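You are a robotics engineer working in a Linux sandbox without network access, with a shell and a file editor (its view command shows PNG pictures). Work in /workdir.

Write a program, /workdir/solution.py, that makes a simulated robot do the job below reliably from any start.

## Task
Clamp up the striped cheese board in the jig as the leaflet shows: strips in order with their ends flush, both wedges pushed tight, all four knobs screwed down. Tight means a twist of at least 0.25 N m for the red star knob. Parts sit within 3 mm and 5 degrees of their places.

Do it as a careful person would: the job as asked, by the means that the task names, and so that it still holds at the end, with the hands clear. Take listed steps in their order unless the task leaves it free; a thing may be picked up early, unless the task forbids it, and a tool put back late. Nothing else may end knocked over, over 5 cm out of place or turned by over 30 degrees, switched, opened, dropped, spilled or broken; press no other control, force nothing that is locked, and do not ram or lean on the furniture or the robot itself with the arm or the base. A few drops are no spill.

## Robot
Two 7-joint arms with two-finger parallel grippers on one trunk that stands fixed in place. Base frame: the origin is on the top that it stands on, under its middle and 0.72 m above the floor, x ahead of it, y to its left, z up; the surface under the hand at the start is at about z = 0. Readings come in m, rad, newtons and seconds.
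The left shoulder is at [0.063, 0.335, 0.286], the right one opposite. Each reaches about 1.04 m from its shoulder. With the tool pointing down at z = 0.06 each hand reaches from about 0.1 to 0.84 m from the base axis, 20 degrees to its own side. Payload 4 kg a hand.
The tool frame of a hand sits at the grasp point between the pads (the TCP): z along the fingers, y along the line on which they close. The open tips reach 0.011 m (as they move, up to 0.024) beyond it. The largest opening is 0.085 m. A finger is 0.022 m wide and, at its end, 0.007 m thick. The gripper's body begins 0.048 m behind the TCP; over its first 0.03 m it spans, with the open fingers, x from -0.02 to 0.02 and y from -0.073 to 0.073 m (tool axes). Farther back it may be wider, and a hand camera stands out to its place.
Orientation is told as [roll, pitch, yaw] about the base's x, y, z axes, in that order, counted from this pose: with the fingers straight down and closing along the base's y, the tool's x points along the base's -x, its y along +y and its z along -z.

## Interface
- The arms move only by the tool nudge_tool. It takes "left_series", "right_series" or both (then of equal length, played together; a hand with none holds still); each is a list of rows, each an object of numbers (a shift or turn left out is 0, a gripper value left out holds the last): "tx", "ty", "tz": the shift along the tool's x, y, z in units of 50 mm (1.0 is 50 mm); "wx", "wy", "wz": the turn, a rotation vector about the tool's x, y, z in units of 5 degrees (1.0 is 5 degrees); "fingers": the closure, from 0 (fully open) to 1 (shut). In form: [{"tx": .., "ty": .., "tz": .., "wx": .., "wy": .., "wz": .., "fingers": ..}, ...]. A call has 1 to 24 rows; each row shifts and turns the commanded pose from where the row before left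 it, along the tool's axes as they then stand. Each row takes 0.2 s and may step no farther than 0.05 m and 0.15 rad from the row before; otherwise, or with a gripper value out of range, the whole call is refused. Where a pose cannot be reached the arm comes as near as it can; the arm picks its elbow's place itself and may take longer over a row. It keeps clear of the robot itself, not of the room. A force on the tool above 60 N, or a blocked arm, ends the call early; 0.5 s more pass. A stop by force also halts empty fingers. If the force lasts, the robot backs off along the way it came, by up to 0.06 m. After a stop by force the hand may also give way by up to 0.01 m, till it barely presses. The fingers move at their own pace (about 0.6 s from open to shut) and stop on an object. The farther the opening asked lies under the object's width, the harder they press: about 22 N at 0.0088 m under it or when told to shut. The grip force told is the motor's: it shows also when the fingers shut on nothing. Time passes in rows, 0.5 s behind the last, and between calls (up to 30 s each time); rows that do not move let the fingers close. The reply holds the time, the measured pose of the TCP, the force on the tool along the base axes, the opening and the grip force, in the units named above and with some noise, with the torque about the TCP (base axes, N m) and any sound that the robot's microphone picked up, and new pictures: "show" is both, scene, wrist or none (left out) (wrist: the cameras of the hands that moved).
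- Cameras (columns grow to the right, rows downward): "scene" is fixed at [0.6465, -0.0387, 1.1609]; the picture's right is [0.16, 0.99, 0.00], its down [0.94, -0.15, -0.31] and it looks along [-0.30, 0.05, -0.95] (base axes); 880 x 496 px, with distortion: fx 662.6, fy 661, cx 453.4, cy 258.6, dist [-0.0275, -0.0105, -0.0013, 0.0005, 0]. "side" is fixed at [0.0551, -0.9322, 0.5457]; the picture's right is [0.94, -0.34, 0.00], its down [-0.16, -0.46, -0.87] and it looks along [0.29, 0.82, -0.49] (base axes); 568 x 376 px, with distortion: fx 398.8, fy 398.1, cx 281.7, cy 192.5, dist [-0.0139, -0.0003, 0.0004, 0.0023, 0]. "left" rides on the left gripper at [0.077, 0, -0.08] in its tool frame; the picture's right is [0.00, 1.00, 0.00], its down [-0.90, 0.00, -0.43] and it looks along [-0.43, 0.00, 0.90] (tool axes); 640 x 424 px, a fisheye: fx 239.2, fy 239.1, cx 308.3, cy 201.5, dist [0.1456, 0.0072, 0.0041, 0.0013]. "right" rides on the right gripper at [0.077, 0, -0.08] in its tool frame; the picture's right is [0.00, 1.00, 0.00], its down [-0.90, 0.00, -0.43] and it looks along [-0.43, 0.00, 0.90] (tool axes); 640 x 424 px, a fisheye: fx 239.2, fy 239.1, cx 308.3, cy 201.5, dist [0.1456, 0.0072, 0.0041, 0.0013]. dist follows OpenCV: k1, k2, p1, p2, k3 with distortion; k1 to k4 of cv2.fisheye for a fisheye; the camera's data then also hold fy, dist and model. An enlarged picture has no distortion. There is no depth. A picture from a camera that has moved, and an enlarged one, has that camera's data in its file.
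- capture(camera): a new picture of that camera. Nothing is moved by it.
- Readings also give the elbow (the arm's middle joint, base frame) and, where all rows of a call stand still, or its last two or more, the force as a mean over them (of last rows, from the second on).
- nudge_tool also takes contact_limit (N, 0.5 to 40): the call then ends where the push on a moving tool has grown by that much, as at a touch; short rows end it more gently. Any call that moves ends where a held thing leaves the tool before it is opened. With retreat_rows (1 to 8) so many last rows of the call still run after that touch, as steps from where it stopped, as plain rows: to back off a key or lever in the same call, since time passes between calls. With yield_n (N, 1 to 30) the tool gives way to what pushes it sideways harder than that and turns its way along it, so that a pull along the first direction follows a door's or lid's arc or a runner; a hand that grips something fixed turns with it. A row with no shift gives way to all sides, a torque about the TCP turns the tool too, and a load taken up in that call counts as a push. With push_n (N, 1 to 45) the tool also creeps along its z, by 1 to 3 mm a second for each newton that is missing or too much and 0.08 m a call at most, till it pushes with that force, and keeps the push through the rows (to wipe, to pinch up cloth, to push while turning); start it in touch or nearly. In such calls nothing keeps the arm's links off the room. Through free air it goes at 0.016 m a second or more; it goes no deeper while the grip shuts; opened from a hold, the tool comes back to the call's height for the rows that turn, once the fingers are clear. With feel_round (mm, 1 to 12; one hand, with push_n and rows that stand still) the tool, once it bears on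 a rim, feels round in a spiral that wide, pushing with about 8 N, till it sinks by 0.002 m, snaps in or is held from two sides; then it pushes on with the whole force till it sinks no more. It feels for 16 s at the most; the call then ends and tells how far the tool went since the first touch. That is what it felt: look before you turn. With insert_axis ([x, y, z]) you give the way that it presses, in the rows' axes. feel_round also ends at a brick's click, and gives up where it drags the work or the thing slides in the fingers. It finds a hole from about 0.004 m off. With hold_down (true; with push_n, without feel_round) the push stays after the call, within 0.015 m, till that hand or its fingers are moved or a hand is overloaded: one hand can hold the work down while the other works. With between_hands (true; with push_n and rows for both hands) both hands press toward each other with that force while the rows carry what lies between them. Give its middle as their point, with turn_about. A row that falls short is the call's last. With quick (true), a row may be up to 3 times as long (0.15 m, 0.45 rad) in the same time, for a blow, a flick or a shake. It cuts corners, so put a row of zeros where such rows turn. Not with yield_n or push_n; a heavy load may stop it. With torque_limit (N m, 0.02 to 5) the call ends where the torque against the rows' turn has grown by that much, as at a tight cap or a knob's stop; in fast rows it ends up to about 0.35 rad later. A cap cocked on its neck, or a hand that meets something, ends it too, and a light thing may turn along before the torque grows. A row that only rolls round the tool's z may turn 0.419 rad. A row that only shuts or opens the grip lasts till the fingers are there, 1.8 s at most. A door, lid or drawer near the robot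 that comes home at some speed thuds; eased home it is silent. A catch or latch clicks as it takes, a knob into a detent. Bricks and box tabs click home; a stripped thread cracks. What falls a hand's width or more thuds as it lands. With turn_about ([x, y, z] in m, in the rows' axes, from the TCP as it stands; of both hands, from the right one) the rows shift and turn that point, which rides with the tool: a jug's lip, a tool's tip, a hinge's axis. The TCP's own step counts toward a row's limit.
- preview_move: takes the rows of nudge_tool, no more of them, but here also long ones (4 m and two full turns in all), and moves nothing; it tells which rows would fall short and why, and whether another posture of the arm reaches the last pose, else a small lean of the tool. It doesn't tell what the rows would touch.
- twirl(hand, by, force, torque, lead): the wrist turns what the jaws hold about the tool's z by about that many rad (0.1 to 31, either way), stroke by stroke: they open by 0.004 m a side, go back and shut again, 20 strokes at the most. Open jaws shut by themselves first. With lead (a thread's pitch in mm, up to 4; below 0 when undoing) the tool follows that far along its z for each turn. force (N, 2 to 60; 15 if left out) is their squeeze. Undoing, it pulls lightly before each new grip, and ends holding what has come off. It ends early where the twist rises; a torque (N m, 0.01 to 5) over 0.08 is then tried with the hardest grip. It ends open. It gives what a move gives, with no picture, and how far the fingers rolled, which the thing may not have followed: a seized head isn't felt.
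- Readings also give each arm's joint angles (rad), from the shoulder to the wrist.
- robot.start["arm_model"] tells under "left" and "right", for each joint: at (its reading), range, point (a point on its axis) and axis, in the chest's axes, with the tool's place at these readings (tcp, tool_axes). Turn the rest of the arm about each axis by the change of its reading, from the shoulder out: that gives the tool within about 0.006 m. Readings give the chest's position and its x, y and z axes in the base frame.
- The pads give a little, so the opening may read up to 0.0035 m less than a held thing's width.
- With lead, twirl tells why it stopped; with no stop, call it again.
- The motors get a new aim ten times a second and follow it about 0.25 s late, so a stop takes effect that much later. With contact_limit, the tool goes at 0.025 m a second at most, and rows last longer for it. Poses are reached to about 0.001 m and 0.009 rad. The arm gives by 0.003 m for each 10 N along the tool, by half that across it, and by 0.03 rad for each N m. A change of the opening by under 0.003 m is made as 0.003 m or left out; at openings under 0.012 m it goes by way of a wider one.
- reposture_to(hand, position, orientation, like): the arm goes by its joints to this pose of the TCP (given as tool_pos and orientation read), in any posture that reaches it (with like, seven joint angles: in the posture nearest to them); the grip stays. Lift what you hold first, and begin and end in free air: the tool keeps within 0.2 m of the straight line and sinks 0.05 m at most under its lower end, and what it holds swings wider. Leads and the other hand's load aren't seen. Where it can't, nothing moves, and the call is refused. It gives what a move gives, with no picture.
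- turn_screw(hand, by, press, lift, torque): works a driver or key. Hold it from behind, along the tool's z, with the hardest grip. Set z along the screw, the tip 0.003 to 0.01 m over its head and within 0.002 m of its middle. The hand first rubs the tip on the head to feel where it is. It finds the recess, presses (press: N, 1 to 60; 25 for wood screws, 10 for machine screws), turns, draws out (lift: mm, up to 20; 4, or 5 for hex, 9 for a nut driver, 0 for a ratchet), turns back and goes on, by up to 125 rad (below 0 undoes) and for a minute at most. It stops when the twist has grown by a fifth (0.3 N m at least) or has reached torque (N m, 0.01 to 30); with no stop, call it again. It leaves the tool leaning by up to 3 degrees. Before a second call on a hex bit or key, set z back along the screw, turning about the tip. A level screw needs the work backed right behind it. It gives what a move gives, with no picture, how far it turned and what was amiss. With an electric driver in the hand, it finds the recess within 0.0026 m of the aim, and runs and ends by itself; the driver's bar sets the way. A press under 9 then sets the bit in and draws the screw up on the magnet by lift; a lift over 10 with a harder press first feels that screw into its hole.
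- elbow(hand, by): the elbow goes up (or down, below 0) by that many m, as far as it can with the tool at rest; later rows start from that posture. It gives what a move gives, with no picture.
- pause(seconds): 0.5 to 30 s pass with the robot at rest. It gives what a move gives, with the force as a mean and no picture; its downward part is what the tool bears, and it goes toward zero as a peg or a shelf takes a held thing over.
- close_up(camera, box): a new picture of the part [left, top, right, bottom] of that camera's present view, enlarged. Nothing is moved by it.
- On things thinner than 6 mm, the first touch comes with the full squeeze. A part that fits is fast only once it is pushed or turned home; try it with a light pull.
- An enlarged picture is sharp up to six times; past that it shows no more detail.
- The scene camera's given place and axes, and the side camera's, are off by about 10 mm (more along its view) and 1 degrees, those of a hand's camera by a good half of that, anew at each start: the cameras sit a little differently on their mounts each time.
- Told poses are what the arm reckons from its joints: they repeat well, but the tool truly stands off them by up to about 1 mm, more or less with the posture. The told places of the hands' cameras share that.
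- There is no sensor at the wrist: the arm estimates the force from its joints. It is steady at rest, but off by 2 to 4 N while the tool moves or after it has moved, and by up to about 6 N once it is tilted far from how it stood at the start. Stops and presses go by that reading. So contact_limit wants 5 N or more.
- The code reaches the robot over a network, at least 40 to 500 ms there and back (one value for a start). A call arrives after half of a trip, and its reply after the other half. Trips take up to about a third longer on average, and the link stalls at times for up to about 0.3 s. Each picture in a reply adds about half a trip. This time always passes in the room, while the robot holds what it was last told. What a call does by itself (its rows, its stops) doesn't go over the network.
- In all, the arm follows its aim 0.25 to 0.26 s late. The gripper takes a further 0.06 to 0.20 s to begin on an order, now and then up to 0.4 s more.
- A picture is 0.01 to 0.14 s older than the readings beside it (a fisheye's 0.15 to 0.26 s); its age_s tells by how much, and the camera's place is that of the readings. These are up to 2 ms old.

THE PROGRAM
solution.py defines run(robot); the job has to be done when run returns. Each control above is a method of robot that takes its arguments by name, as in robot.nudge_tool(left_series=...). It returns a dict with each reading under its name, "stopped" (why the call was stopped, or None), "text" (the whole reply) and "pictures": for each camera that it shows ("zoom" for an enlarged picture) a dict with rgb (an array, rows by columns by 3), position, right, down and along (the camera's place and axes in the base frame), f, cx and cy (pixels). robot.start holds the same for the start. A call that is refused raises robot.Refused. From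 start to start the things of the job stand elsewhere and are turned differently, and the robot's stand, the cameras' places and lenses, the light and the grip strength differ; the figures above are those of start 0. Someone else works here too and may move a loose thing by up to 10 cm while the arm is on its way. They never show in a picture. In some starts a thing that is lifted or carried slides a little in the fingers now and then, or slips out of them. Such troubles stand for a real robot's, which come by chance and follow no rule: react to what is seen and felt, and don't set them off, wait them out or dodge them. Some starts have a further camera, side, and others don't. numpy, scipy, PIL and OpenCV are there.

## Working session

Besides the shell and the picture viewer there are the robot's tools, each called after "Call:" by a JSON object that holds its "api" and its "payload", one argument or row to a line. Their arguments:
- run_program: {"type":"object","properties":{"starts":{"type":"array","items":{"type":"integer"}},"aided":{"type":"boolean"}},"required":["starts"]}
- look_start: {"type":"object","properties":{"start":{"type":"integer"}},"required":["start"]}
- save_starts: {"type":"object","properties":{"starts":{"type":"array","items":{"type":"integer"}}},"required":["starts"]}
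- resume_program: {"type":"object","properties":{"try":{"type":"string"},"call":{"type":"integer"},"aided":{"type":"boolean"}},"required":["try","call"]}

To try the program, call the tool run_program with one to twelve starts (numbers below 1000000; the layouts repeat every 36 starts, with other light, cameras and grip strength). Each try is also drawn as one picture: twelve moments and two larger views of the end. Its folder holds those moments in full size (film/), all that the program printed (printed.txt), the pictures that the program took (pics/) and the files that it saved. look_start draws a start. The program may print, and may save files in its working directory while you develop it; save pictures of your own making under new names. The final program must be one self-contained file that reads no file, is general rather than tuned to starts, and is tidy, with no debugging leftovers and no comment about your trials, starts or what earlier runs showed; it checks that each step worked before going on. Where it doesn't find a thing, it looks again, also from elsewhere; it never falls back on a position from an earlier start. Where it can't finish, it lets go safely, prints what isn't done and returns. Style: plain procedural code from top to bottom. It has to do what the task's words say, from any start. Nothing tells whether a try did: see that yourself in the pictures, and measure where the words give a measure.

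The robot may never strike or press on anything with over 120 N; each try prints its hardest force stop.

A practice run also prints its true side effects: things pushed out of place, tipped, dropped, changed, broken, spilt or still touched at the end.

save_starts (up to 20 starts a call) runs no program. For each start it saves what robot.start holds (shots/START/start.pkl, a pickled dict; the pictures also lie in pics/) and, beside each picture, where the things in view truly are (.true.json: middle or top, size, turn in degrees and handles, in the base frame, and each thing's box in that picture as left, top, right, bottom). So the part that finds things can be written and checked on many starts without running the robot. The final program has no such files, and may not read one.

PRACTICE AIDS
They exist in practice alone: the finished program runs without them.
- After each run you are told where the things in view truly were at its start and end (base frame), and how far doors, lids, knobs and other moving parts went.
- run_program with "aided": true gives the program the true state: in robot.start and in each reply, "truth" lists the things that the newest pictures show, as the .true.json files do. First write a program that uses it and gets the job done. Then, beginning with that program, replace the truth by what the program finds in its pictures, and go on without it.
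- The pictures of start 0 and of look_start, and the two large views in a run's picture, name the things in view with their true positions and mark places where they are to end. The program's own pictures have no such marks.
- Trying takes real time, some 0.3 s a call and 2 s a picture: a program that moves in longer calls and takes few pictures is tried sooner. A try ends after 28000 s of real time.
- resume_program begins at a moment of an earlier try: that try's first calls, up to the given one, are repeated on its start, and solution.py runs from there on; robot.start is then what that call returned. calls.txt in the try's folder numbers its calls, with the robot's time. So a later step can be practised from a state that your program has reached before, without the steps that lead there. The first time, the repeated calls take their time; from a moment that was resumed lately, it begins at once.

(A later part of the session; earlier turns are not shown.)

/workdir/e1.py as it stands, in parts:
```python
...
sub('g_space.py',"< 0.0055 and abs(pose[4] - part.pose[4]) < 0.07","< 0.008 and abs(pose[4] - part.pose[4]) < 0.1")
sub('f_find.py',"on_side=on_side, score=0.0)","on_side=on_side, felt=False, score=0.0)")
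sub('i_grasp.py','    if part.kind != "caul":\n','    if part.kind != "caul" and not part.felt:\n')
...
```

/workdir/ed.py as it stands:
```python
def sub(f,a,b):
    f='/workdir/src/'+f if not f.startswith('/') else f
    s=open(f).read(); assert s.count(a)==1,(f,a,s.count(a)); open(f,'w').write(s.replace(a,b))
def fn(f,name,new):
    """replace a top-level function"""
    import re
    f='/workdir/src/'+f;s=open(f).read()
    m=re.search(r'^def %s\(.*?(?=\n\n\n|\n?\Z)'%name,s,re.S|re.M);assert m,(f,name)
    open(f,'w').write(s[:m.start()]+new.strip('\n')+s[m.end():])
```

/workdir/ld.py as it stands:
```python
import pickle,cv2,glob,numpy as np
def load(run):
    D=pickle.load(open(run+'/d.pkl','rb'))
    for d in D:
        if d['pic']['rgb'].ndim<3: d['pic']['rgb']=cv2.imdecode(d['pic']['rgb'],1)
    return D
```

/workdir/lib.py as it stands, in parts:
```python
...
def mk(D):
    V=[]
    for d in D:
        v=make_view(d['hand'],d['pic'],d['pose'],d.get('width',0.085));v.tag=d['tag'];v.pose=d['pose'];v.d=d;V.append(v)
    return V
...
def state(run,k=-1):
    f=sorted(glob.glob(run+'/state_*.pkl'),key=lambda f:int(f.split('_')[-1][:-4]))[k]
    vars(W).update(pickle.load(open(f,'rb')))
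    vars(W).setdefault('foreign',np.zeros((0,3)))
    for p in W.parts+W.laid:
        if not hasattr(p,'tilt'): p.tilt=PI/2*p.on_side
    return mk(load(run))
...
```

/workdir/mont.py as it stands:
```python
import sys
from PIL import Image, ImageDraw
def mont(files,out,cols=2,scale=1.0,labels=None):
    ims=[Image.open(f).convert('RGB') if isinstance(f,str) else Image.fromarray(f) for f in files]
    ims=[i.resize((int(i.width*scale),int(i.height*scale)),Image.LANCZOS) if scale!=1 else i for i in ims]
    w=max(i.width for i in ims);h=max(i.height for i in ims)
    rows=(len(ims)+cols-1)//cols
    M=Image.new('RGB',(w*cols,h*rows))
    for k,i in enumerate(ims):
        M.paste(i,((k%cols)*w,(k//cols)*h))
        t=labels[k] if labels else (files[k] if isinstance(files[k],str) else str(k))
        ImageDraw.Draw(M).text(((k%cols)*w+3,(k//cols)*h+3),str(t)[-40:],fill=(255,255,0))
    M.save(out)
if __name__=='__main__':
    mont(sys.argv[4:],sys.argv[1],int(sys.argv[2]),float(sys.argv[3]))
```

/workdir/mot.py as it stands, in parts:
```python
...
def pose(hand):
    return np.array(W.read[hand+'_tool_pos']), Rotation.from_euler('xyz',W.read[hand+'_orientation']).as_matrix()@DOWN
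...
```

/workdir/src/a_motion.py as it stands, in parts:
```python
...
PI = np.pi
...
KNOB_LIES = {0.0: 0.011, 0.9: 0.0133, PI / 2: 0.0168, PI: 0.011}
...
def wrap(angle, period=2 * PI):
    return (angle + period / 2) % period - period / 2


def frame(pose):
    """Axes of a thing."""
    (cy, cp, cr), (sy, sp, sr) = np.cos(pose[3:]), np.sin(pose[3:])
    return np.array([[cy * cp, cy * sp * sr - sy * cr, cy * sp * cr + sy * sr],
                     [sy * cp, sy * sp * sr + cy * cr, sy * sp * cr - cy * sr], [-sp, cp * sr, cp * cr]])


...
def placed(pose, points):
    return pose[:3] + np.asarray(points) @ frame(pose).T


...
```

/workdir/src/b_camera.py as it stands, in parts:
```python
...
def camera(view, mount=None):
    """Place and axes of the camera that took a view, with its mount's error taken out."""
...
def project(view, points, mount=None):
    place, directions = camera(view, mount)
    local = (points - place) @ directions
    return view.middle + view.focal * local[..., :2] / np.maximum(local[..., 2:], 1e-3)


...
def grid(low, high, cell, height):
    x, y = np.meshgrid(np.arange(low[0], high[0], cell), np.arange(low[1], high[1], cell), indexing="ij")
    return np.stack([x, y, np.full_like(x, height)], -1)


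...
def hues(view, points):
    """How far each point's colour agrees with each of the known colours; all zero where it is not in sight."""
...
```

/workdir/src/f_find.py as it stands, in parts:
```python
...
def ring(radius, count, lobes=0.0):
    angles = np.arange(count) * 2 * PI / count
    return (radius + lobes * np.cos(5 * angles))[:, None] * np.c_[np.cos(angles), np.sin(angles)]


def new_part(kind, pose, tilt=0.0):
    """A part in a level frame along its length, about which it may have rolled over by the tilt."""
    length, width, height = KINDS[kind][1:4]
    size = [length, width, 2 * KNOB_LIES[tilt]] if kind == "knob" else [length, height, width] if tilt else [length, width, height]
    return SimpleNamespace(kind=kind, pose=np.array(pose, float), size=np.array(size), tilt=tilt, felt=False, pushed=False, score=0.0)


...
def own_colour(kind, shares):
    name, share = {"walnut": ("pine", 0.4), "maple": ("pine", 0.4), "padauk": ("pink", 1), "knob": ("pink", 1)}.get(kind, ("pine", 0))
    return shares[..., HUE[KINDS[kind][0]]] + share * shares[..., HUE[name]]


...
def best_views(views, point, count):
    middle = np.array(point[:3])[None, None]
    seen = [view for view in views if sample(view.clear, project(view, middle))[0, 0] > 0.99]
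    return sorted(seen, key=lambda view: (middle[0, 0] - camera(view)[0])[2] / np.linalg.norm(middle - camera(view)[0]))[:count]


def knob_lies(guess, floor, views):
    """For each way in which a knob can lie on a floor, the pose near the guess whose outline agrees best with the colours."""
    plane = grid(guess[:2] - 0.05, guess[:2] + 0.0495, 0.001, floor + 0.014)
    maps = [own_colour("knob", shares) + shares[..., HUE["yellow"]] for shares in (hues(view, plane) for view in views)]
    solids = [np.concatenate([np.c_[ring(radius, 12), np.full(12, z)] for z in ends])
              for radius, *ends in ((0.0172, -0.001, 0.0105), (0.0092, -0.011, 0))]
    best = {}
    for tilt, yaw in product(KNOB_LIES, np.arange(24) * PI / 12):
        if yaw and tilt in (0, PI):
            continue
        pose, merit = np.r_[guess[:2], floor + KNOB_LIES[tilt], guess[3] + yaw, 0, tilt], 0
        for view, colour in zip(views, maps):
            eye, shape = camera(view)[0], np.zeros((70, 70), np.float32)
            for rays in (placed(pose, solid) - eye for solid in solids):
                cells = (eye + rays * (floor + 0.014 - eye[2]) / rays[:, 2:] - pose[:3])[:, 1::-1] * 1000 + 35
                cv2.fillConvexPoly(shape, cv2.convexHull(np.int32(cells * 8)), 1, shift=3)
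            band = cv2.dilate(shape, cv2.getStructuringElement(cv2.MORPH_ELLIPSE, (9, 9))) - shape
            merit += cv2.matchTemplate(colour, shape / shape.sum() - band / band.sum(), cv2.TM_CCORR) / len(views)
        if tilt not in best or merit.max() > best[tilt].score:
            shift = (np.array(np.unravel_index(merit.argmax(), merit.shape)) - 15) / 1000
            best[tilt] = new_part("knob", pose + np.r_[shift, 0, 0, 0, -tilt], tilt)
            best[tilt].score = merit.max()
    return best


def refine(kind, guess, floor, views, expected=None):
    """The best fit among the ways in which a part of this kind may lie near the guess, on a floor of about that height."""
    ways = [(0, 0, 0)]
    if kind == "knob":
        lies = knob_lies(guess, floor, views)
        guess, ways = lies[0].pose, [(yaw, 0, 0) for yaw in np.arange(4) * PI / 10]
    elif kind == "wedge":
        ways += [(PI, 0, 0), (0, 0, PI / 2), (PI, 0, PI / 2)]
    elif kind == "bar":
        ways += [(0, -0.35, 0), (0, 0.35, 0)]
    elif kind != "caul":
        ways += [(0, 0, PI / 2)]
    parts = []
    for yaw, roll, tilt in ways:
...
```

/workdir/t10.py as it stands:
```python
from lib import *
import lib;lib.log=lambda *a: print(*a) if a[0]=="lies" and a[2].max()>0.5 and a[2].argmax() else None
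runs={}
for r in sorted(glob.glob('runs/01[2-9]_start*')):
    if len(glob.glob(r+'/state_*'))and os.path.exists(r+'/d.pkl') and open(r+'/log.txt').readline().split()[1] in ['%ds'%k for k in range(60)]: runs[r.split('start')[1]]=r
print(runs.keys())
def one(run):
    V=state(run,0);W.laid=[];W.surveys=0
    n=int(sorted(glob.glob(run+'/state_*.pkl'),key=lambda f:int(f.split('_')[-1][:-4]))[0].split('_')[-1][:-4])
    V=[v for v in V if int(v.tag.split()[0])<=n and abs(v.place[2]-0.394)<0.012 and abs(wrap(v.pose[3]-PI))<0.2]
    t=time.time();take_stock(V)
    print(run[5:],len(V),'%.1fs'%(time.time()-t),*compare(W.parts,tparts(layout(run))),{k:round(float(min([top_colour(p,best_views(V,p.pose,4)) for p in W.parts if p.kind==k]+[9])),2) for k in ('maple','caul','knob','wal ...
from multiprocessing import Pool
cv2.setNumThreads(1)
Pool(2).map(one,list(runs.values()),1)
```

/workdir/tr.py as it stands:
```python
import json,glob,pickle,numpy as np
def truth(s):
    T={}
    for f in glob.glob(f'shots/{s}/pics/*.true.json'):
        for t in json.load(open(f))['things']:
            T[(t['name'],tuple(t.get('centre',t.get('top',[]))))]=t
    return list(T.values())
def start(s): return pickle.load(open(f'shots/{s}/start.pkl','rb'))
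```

Call:
{"api": "resume_program", "payload": {
  "try": "023_start34",
  "call": 491
}}

```text
start 34: the program ran to its end; ended at 1265 s after 119 calls; force stops 0; side effects: none; picture: runs/027_start34/film.png
truly, at the start (base frame, m): walnut strip middle [0.151, 0.961, 0.01], turned 106.0 degrees; maple strip middle [0.309, 0.303, 0.016], turned -61.0 degrees; padauk strip middle [0.323, 0.813, 0.016], turned -93.0 degrees; maple strip middle [0.336, 0.148, 0.016], turned -73.0 degrees; walnut strip middle [0.345, 0.955, 0.016], turned -85.0 degrees; cherry strip middle [0.453, 0.107, 0.01], turned 3.0 degrees; walnut strip middle [0.328, 0.707, 0.016], turned -82.0 degrees; maple strip middle [0.345, 0.885, 0.016], turned -95.0 degrees; padauk strip middle [0.161, 0.074, 0.01], turned -102.0 degrees; maple strip middle [0.386, 0.753, 0.016], turned -90.0 degrees; walnut strip middle [0.314, 0.233, 0.016], turned -89.0 degrees; pressure bar middle [0.356, -0.024, 0.009], turned -109.0 degrees; yellow wedge middle [0.647, 0.24, 0.016], turned 137.0 degrees; clamping caul middle [0.5, 0.498, 0.012], turned -83.0 degrees; yellow wedge middle [0.445, 0.235, 0.016], turned 29.0 degrees; clamping caul middle [0.54, 0.145, 0.012], turned -97.0 degrees
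truly, at the end (base frame, m): walnut strip middle [0.347, 0.523, 0.028], turned -90.0 degrees; maple strip middle [0.347, 0.48, 0.028], turned -90.0 degrees; padauk strip middle [0.348, 0.494, 0.028], turned -90.0 degrees; maple strip middle [0.348, 0.61, 0.028], turned 90.0 degrees; walnut strip middle [0.348, 0.465, 0.028], turned 90.0 degrees; cherry strip middle [0.347, 0.545, 0.028], turned 90.0 degrees; walnut strip middle [0.348, 0.625, 0.028], turned 90.0 degrees; maple strip middle [0.347, 0.582, 0.028], turned -90.0 degrees; padauk strip middle [0.348, 0.596, 0.028], turned -90.0 degrees; maple strip middle [0.347, 0.508, 0.028], turned 90.0 degrees; walnut strip middle [0.347, 0.567, 0.028], turned -90.0 degrees; pressure bar middle [0.348, 0.449, 0.027], turned -90.0 degrees; yellow wedge middle [0.375, 0.431, 0.034], turned 84.0 degrees; clamping caul middle [0.415, 0.52, 0.049], turned -90.0 degrees; yellow wedge middle [0.323, 0.432, 0.034], turned -85.0 degrees; clamping caul middle [0.283, 0.519, 0.049], turned 90.0 degrees
resumed /020_start34/state_452.pkl 813.8
time 1265 real 276
```

```bash
cd /workdir; grep -vE "settled|CHECK|lies|look knob" runs/027_start34/log.txt | cut -c1-150 | head -70
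```

```text
452 1046s SURVEY
482 1088s stock 3 of 3 min 0.47381985 [('knob', array([ 0.307, -0.04 ,  0.017,  7.33 ,  0.   ,  0.   ]))]
482 1088s plan left knob [ 0.3 -0.   0.   7.3  0.   0. ] hold [0.011 0.    0.011 0.    0.75  0.   ] 0.038 cost 14.20 False
489 1122s grip knob 22.8 for 22.0 41.7 [-0.09   0.037 -0.458 -0.198 -1.     0.   ]
490 1124s aside left [ 0.223  0.052  0.028 -2.356  0.75   0.   ]
507 1156s FOUND [(array([0.228, 0.059, 3.927]), 1.6, 0.69)]
507 1156s plan right knob [0.228 0.059 0.017 3.927 0.    0.   ] hold [-0.    -0.014  0.012  1.571 -0.45   0.   ] 0.0525 cost 4.20 False
508 1163s REFUSED  67, in call
    return self._answer()
           ~~~~~~~~~~~~^^
Refused: it found no way there; nothing moved

515 1176s grip knob 35.9 for 36.5 42.2 [0.419 0.134 0.426 0.398 0.    0.   ]
516 1177s aside right [ 0.22   0.059  0.026  0.     1.021 -0.   ]
533 1215s FOUND [(array([0.211, 0.059, 1.302]), 0, 0.55)]
533 1215s plan left knob [ 0.211  0.059  0.011  1.302  0.008 -0.006] hold [ 0.    0.    0.02  0.   -0.    0.  ] 0.0525 cost 0.36 True
540 1229s grip knob 36.5 for 36.5 41.8 [ 0.183 -0.258 -0.088  0.133  2.     2.   ]
544 1236s DROP 0.12807646791238383 0.07530291379231935
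555 1248s FOUND [(array([0.429, 0.153, 2.356]), 0.9, 0.54)]
555 1248s plan left knob [0.429 0.153 0.013 2.356 0.    0.   ] hold [-0.    -0.007  0.017  1.571 -0.     0.   ] 0.0525 cost 3.41 False
558 1252s plan left knob [0.4 0.2 0.  8.1 0.  0. ] hold [-0.    -0.007  0.017  1.571 -0.     0.   ] 0.0525 cost 3.41 False
561 1255s plan left knob [0.4 0.2 0.  8.6 0.  0. ] hold [-0.    -0.007  0.017  1.571 -0.     0.   ] 0.0525 cost 3.41 False
564 1258s plan left knob [ 0.4  0.2  0.  14.4  0.   0. ] hold [-0.    -0.007  0.017  1.571 -0.     0.   ] 0.0525 cost 3.41 False
567 1262s plan left knob [ 0.4  0.2  0.  14.9  0.   0. ] hold [-0.    -0.007  0.017  1.571 -0.     0.   ] 0.0525 cost 3.41 False
```

```bash
cd /workdir && grep -E "^5(33|55|58|61|64) .*(lies|look)" runs/027_start34/log.txt | cut -c1-150; cat > t12.py <<'E'
from lib import *
state('runs/020_start34');V=mk(load('runs/'+sys.argv[1]));ims=[];lab=[]
c=np.array(eval(sys.argv[3]))
for v in V:
    if int(v.tag.split()[0]) in eval(sys.argv[2]):
        p=project(v,c[None])[0];r=v.focal*0.035/np.linalg.norm(v.place-c)
        ims.append(cv2.resize(cv2.getRectSubPix(v.rgb,(int(2*r),int(2*r)),tuple(map(float,p))),(200,200),interpolation=cv2.INTER_CUBIC));lab.append(v.tag[:4])
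mont(ims,'v/a.png',7,1.0,labels=lab)
E
python t12.py 027_start34 "range(545,568)" "[0.429,0.153,0.013]"
```

```text
533 1215s lies [0.212 0.059 0.011] [0.703 0.657 0.514 0.577] edges 0.55 11.4
555 1248s lies [0.431 0.155 0.011] [0.681 0.707 0.575 0.665] edges 0.34 9.2
558 1252s lies [0.432 0.156 0.011] [0.726 0.736 0.658 0.636] edges 0.37 16.8
558 1252s look knob [   0.     2.     0.  5759.6    0.     0. ] 0.9 0.57
561 1255s lies [0.432 0.155 0.011] [0.721 0.738 0.642 0.648] edges 0.37 14.8
561 1255s look knob [  1.   -2.    0.  523.6   0.    0. ] 0.9 0.57
564 1258s lies [0.432 0.156 0.011] [0.724 0.734 0.647 0.623] edges 0.36 17.1
564 1258s look knob [  -1.     2.     0.  5759.6    0.     0. ] 0.9 0.56
```

View /workdir/v/a.png

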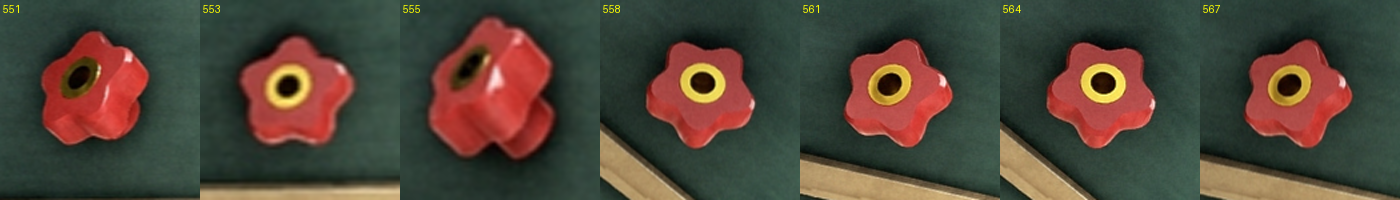

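```bash
cd /workdir && python - <<'E'
from ed import *
fn('f_find.py','knob_lies','''
def knob_pattern(pose, eye, height):
    """Where a knob shows red (above 0) and where not (below 0) when seen from the eye, on a level map of 1 mm cells round it."""
    def cells(outline, *levels):
        rays = np.concatenate([placed(pose, np.c_[outline[:, ::-1], np.full(len(outline), z)]) for z in levels]) - eye
        return np.int32(8 * ((eye + rays * (height - eye[2]) / rays[:, 2:] - pose[:3])[:, 1::-1] * 1000 + 35))

    body, brass = np.zeros((2, 70, 70), np.float32)
    cv2.fillConvexPoly(body, cv2.convexHull(cells(ring(0.0087, 12), -0.011, 0)), 1, shift=3)
    for z in np.linspace(-0.0005, 0.0103, 6):
        cv2.fillPoly(body, [cells(ring(0.0161, 30, 0.0026), z)], 1, shift=3)
    facing = frame(pose)[:, 2] @ (eye - pose[:3]) > 0
    cv2.fillPoly(brass, [cells(ring(0.0074, 12), 0.011) if facing else cells(ring(0.004, 12), -0.011)], 1, shift=3)
    band = cv2.dilate(body, cv2.getStructuringElement(cv2.MORPH_ELLIPSE, (7, 7))) - body
    body *= 1 - brass
    return body / body.sum() - (band + 1.5 * brass) / band.sum()


def knob_lies(guess, floor, views):
    """For each way in which a knob can lie on a floor, the pose near the guess that agrees best with the colours."""
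    plane = grid(guess[:2] - 0.05, guess[:2] + 0.0495, 0.001, floor + 0.014)
    reds = [own_colour("knob", hues(view, plane)) for view in views]
    best = {}
    for tilt, height in KNOB_LIES.items():
        poses = [np.r_[guess[:2], floor + height, wrap(guess[3] + k * PI / 15), 0, tilt] for k in (range(-3, 3) if tilt % PI == 0 else range(30))]
        merits = np.array([np.mean([cv2.matchTemplate(red, knob_pattern(pose, camera(view)[0], floor + 0.014), cv2.TM_CCORR)
                                    for view, red in zip(views, reds)], 0) for pose in poses])
        k, i, j = np.unravel_index(merits.argmax(), merits.shape)
        best[tilt] = new_part("knob", poses[k] + [(i - 15) / 1000, (j - 15) / 1000, 0, 0, 0, -tilt], tilt)
        best[tilt].score = merits.max()
    return best
''')
sub('f_find.py','guess, ways = lies[0].pose, [(yaw, 0, 0) for yaw in np.arange(4) * PI / 10]','guess, ways = lies[0].pose, [(PI / 10 + yaw, 0, 0) for yaw in (0, -0.4, 0.4)]')
E
cat > t13.py <<'E'
from lib import *
import lib;lib.log=lambda *a:None
state('runs/020_start34')
def test(tag,V,c):
    t=time.time();L=knob_lies(np.r_[c,0,0,0],0.0,V);p=refine('knob',np.r_[c,0,0,0],0.0,V);b=max(L.values(),key=lambda p:p.score)
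    print(tag,np.array([q.score for q in L.values()]),b.pose[[0,1,3]],'->',round(p.tilt,1),round(float(p.score),2),p.pose[3].round(2))
V={int(v.tag.split()[0]):v for v in mk(load('runs/027_start34'))}
c=[0.429,0.153,0.013]
test('tilt multi',[V[k] for k in (551,553,555)],c)
for k in (551,553,555,558,561,564,567): test('tilt %d'%k,[V[k]],c)
test('up multi',[V[k] for k in (529,531,533)],[0.211,0.059,0.011]);test('up',[V[536]],[0.211,0.059,0.011])
V={int(v.tag.split()[0]):v for v in mk(load('runs/024_start34'))}
c=[0.31,-0.036,0.013];S=[v for k,v in V.items() if k<=482]
test('edge multi',best_views(S,c,4),c)
for k in (485,488): test('edge %d'%k,[V[k]],c)
for c in ([0.529,0.891,0.011],[0.507,0.797,0.011]): test('up glare',best_views(S,c,4),c)
E
python t13.py;  OMP_NUM_THREADS=1 python t10.py | cut -c1-110 | grep -v "^lies" 
```

```text
tilt multi [0.117 0.629 0.465 0.337] [0.43  0.153 2.304] -> 0.9 0.46 2.3
tilt 551 [0.144 0.719 0.559 0.406] [0.43  0.153 2.304] -> 0.9 0.55 2.3
tilt 553 [0.39  0.637 0.473 0.299] [0.43  0.154 2.304] -> 0.9 0.47 2.3
tilt 555 [0.035 0.617 0.581 0.438] [0.429 0.152 2.304] -> 0.9 0.45 2.3
tilt 558 [0.351 0.77  0.517 0.306] [0.429 0.154 2.094] -> 0.9 0.6 2.09
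tilt 561 [0.333 0.747 0.499 0.339] [0.43  0.153 2.304] -> 0.9 0.58 2.3
tilt 564 [0.333 0.787 0.508 0.304] [0.43  0.153 2.304] -> 0.9 0.62 2.3
tilt 567 [0.305 0.715 0.478 0.346] [0.43  0.153 2.304] -> 0.9 0.54 2.3
up multi [0.745 0.418 0.386 0.403] [ 0.211  0.059 -0.209] -> 0 0.55 0.0
dict_keys(['0', '1', '29', '7', '12', '16', '34', '4'])
016_start1 10 7.9s ['k0.53', 'k0.48', 'k0.48', 'k0.48'] MISS [] {'maple': 0.9, 'caul': 0.87, 'knob': 0.98, 'wa
019_start0 10 10.3s ['k0.58', 'k0.55', 'k0.54', 'k0.51'] MISS [] {'maple': 0.69, 'caul': 0.97, 'knob': 0.99, '
019_start29 10 11.1s ['k0.65', 'k0.64', 'k0.62', 'k0.60'] MISS [] {'maple': 0.94, 'caul': 0.95, 'knob': 0.96, 
016_start7 10 8.8s ['k0.64', 'k0.63', 'k0.62', 'k0.58', 'maple [0, 0, -2, 8, 0, -4] side1/0 0.54'] MISS [] {'m
019_start16 10 9.3s ['k0.55', 'k0.54', 'k0.53', 'k0.49'] MISS [] {'maple': 0.52, 'caul': 0.97, 'knob': 1.0, 'w
019_start12 10 10.7s ['maple [0, -2, -2, -8, 0, 19] side1/0 0.57', 'k0.49', 'k0.49', 'k0.43', 'k0.37'] MISS []
019_start34 10 9.4s ['k0.61', 'k0.59', 'k0.57', 'k0.53'] MISS [] {'maple': 0.87, 'caul': 0.81, 'knob': 0.65, '
019_start4 10 13.4s ['bar [2, 0, -3, 3, 0, -396] side0/25 0.67', 'maple [1, -1, -2, 6, 56, 70] side1/3 0.59', Traceback (most recent call last):
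  File "/workdir/t13.py", line 11, in <module>
    test('up multi',[V[k] for k in (529,531,533)],[0.211,0.059,0.011]);test('up',[V[536]],[0.211,0.059,0.011])
                                                                                  ~^^^^^
KeyError: 536
```

```bash
cd /workdir && ls && wc -l src/*.py && cat src/a_motion.py
```

```text
C.pkl
J.pkl
ba.py
base.py
build.py
e0.npy
e1.npy
e1.py
e2.py
e3.py
ed.py
exp.py
exp_body.py
fake.py
knobs.pkl
ld.py
lib.py
mont.py
mot.py
old
pics
plot_layout.py
runs
sh.py
shots
show.py
solution.py
src
src_0927a
src_0927b
start0
t.py
t10.py
t11.py
t12.py
t13.py
t2.py
t3.py
t4.py
t5.py
t6.py
t7.py
t8.py
t9.py
tr.py
v
  224 src/a_motion.py
   75 src/b_camera.py
   92 src/c_fit.py
   64 src/d_jig.py
  210 src/f_find.py
  158 src/g_space.py
   98 src/h_survey.py
  473 src/i_grasp.py
  252 src/j_lay.py
   52 src/m_run.py
   69 src/z_dev.py
 1767 total
"""Clamp up the striped cheese board in its jig, as the leaflet shows.

The hand cameras are calibrated on the jig, the loose parts are found by colour and outline, and every
part is looked at before it is taken, in the hand, and where it has been put.
"""
from itertools import product
from types import SimpleNamespace

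import cv2
import numpy as np
from scipy.optimize import least_squares
from scipy.spatial.transform import Rotation

PI = np.pi
DOWN = np.diag([-1.0, 1.0, -1.0])
SHOULDER = {"left": np.array([0.063, 0.335, 0.286]), "right": np.array([0.063, -0.335, 0.286])}
OTHER = {"left": "right", "right": "left"}
SIDE = {"left": 1.0, "right": -1.0}
UPPER_ARM, FOREARM, WRIST, HOVER = 0.4208, 0.3143, 0.3095, 0.08

# How far the arm gives sideways for each newton.
GIVE = 0.00065

# The jig, in its own frame: x along the strips toward the end stop, y toward the fence.
FLOOR, TOP, PACK, FENCE, STOP = 0.018, 0.036, 0.037, 0.1122, 0.0803
PEG_X, PEG_Y = 0.024, -0.1035
STUD_X, STUD_Y, STUD_TOP = 0.066, 0.136, 0.076
TAPER = np.arctan(0.0045 / 0.05)

# From the jig's middle to that of a tight wedge: a millimetre deeper than the leaflet draws it, so that the two all but meet.
WEDGE_IN = 0.026

# The low rails that are screwed down beside it: x, y and length.
RAILS = [(x, y, length) for x in (-0.065, 0.035) for y, length in ((0.3135, 0.277), (-0.325, 0.304))]

# From the fence outward.
ORDER = ["walnut", "maple", "padauk", "maple", "walnut", "cherry", "walnut", "maple", "padauk", "maple", "walnut", "bar"]

# For each kind of part: colour, length, width, height and how many there are.
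KINDS = {
    "caul": ("pale", 0.296, 0.022, 0.024, 2), "maple": ("pale", 0.160, 0.016, 0.019, 4),
    "walnut": ("walnut", 0.160, 0.014, 0.019, 4), "padauk": ("red", 0.160, 0.012, 0.019, 2),
    "cherry": ("cherry", 0.160, 0.030, 0.019, 1), "bar": ("blue", 0.160, 0.018, 0.018, 1),
    "wedge": ("yellow", 0.050, 0.021, 0.032, 2), "knob": ("red", 0.038, 0.0365, 0.022, 4),
}

# How far a knob is tipped over in each way it can lie (on its hub, on hub and rim, on its edge, on its face),
# and how high its middle then is.
KNOB_LIES = {0.0: 0.011, 0.9: 0.0133, PI / 2: 0.0168, PI: 0.011}

# For each colour: brightness, red over green, green over blue (logarithms, after white balance).
COLOURS = {
    "mat": [(3.0, -0.2, 0.12), (3.6, -0.27, 0.17), (4.5, -0.23, 0.19), (5.3, -0.15, 0.15)],
    "grey": [(5.35, 0.0, 0.0), (5.55, -0.06, -0.1)],
    "pale": [(4.2, 0.09, 0.16), (5.1, 0.09, 0.2), (5.4, 0.05, 0.14), (5.51, 0.04, 0.11), (5.57, 0.0, 0.01)],
    "pine": [(4.4, 0.3, 0.54), (4.75, 0.25, 0.44), (5.0, 0.19, 0.38), (5.2, 0.15, 0.34), (5.5, 0.09, 0.27)],
    "walnut": [(3.9, 0.36, 0.33), (4.7, 0.33, 0.31), (5.25, 0.22, 0.25), (5.5, 0.22, 0.3)],
    "red": [(4.1, 1.1, 0.33), (4.7, 0.85, 0.3), (5.0, 0.68, 0.3), (5.3, 0.4, 0.25)],
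    "pink": [(5.1, 0.7, 0.16), (5.3, 0.4, 0.1), (5.47, 0.2, 0.04)],
    "cherry": [(4.5, 0.5, 0.71), (5.1, 0.34, 0.62), (5.3, 0.22, 0.55)],
    "yellow": [(4.0, 0.2, 1.0), (4.65, 0.21, 1.1), (5.1, 0.12, 0.88), (5.3, 0.04, 0.65)],
    "blue": [(4.4, -0.47, -0.42), (5.1, -0.42, -0.27)],
}
HUE = {name: i for i, name in enumerate(COLOURS)}

# Parts of a hand camera's view: ahead of the fingers, round them, and from the picture's top down to them.
AHEAD, CLOSE, WIDE = (143, 0, 473, 210), (158, 30, 458, 330), (138, 0, 478, 340)

# What the program knows at the moment.
W = SimpleNamespace()


def log(*words): pass  # DEV


# ---------------------------------------------------------------- poses: [x, y, z, yaw, pitch, roll]


def turn(vector):
    return Rotation.from_rotvec(vector).as_matrix()


def wrap(angle, period=2 * PI):
    return (angle + period / 2) % period - period / 2


def frame(pose):
    """Axes of a thing."""
    (cy, cp, cr), (sy, sp, sr) = np.cos(pose[3:]), np.sin(pose[3:])
    return np.array([[cy * cp, cy * sp * sr - sy * cr, cy * sp * cr + sy * sr],
                     [sy * cp, sy * sp * sr + cy * cr, sy * sp * cr - cy * sr], [-sp, cp * sr, cp * cr]])


def axes(pose):
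    """Axes of a tool, which points down at zero pitch and roll."""
    return frame(pose) @ DOWN


def pose_from(position, matrix):
    return np.r_[position, np.arctan2(matrix[1, 0], matrix[0, 0]), -np.arcsin(np.clip(matrix[2, 0], -1, 1)),
                 np.arctan2(matrix[2, 1], matrix[2, 2])]


def placed(pose, points):
    return pose[:3] + np.asarray(points) @ frame(pose).T


def chain(pose, inner):
    """A pose that is given in the frame of another, in the base frame."""
    return pose_from(placed(pose, inner[:3]), frame(pose) @ frame(inner))


def within(pose, outer):
    """A pose in the frame of another."""
    return pose_from((pose[:3] - outer[:3]) @ frame(outer), frame(outer).T @ frame(pose))


def undo(pose):
    return within(np.zeros(6), pose)


def raised(pose, by):
    return pose + [0, 0, by, 0, 0, 0]


def bearing(hand, point):
    return np.arctan2(point[1] - SHOULDER[hand][1], point[0] - SHOULDER[hand][0])


def wrist(pose):
    return pose[:3] + WRIST * frame(pose)[:, 2]


def wound(pose, middle):
    """The same pose, with the one of its equal yaws that lies nearest to middle."""
    return np.r_[pose[:3], middle + wrap(pose[3] - middle), pose[4:]]


def for_arm(hand, pose):
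    """The same pose, with its yaw within the travel of the arm's last joint."""
    return wound(pose, bearing(hand, wrist(pose)) - PI)


def strain(hand, pose):
    """How near the arm is to its limits at a pose: 0 at ease, endless out of reach."""
    reach = wrist(pose) - SHOULDER[hand]
    span, heading = np.linalg.norm(reach), np.arctan2(reach[1], reach[0])
    twist = abs(pose[3] + PI - heading)
    if not 0.25 < span < 0.722 or twist > 3.0:
        return np.inf
    slope = np.arccos((span ** 2 + FOREARM ** 2 - UPPER_ARM ** 2) / (2 * span * FOREARM)) - np.arcsin(reach[2] / span)
    bend = np.arccos(np.clip(frame(pose)[:, 2] @ [-np.cos(heading) * np.cos(slope), -np.sin(heading) * np.cos(slope), np.sin(slope)], -1, 1))
    return 3 * max(0, twist - 2.4) + 40 * max(0, 0.275 - span, span - 0.70) + 10 * max(0, bend - 1.9)


# ---------------------------------------------------------------- moving


def call(name, **arguments):
    W.read = getattr(W.robot, name)(**arguments)
    note(name, arguments)  # DEV
    return W.read


def measured(hand):
    return wound(np.r_[W.read[hand + "_tool_pos"], W.read[hand + "_orientation"][::-1]], W.aim[hand][3])


def opening_of(hand):
    return W.read[hand + "_gripper_width"]


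def between(start, end, step, angle):
    change = end - start
    count = int(max(1, np.ceil(np.linalg.norm(change[:3]) / step), np.ceil(np.abs(change[3:]).sum() / angle)))
    return start + change * np.arange(1, count + 1)[:, None] / count


def move(hand, *poses, opening=None, step=0.048, settle=0, **options):
    """Go through the poses; False where the arm was stopped or fell short."""
    rows, start, last = [], W.aim[hand], W.aim[hand]
    for pose in poses:
        for point in between(last, pose, step, 0.145):
            shift = axes(last).T @ (point[:3] - last[:3]) / 0.05
            twist = Rotation.from_matrix(axes(last).T @ axes(point)).as_rotvec() / np.radians(5)
            rows.append(dict(zip(("tx", "ty", "tz", "wx", "wy", "wz"), np.r_[shift, twist].tolist())))
            last = point
    rows += [{} for _ in range(settle if rows else 1)]
    if opening is not None:
        rows[0]["fingers"] = float(np.clip(1 - opening / 0.085, 0, 1))
    stopped = None
    for first in range(0, len(rows), 24):
        stopped = stopped or call("nudge_tool", **{hand + "_series": rows[first:first + 24]}, **options)["stopped"]
    W.aim[hand], way = last, (last - start)[:3]
    error = np.abs(measured(hand) - last)
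    if stopped and "row's line" in stopped and way.any():
        W.aim[hand] = start + (last - start) * ((measured(hand) - start)[:3] @ way) / (way @ way)
        return False
    if stopped or (poses and not options and (error[:3].max() > 0.01 or error[3:].max() > 0.06)):
        log('move ended', hand, stopped, last, measured(hand), W.read[hand + '_joint angles'])  # DEV
        W.aim[hand] = measured(hand)
        return False
    return True


def reposture(hand, pose, like):
    """Go by the joints to a pose in free air; this also ends any drift between the arm's own aim and the one kept here."""
    try:
        call("reposture_to", hand=hand, position=pose[:3].tolist(), orientation=wrap(pose[:2:-1]).tolist(), like=list(like))
    except W.robot.Refused:
        log('REFUSED', traceback.format_exc()[-200:])  # DEV
        return False
    W.aim[hand] = pose if not W.read["stopped"] else measured(hand)
    return not W.read["stopped"]


def rest_pose(hand):
    heading = 0.7 * SIDE[hand]
    return np.r_[SHOULDER[hand][:2] + 0.36 * np.array([np.cos(heading), np.sin(heading)]), 0.33, heading - PI, 0, 0]


def straighten(hand):
    """Take up the plain elbow-up posture at the place of rest."""
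    reposture(hand, rest_pose(hand), [-0.7, 0.2, 0.0, 1.6, 0.0, 1.35, 0.0])
```

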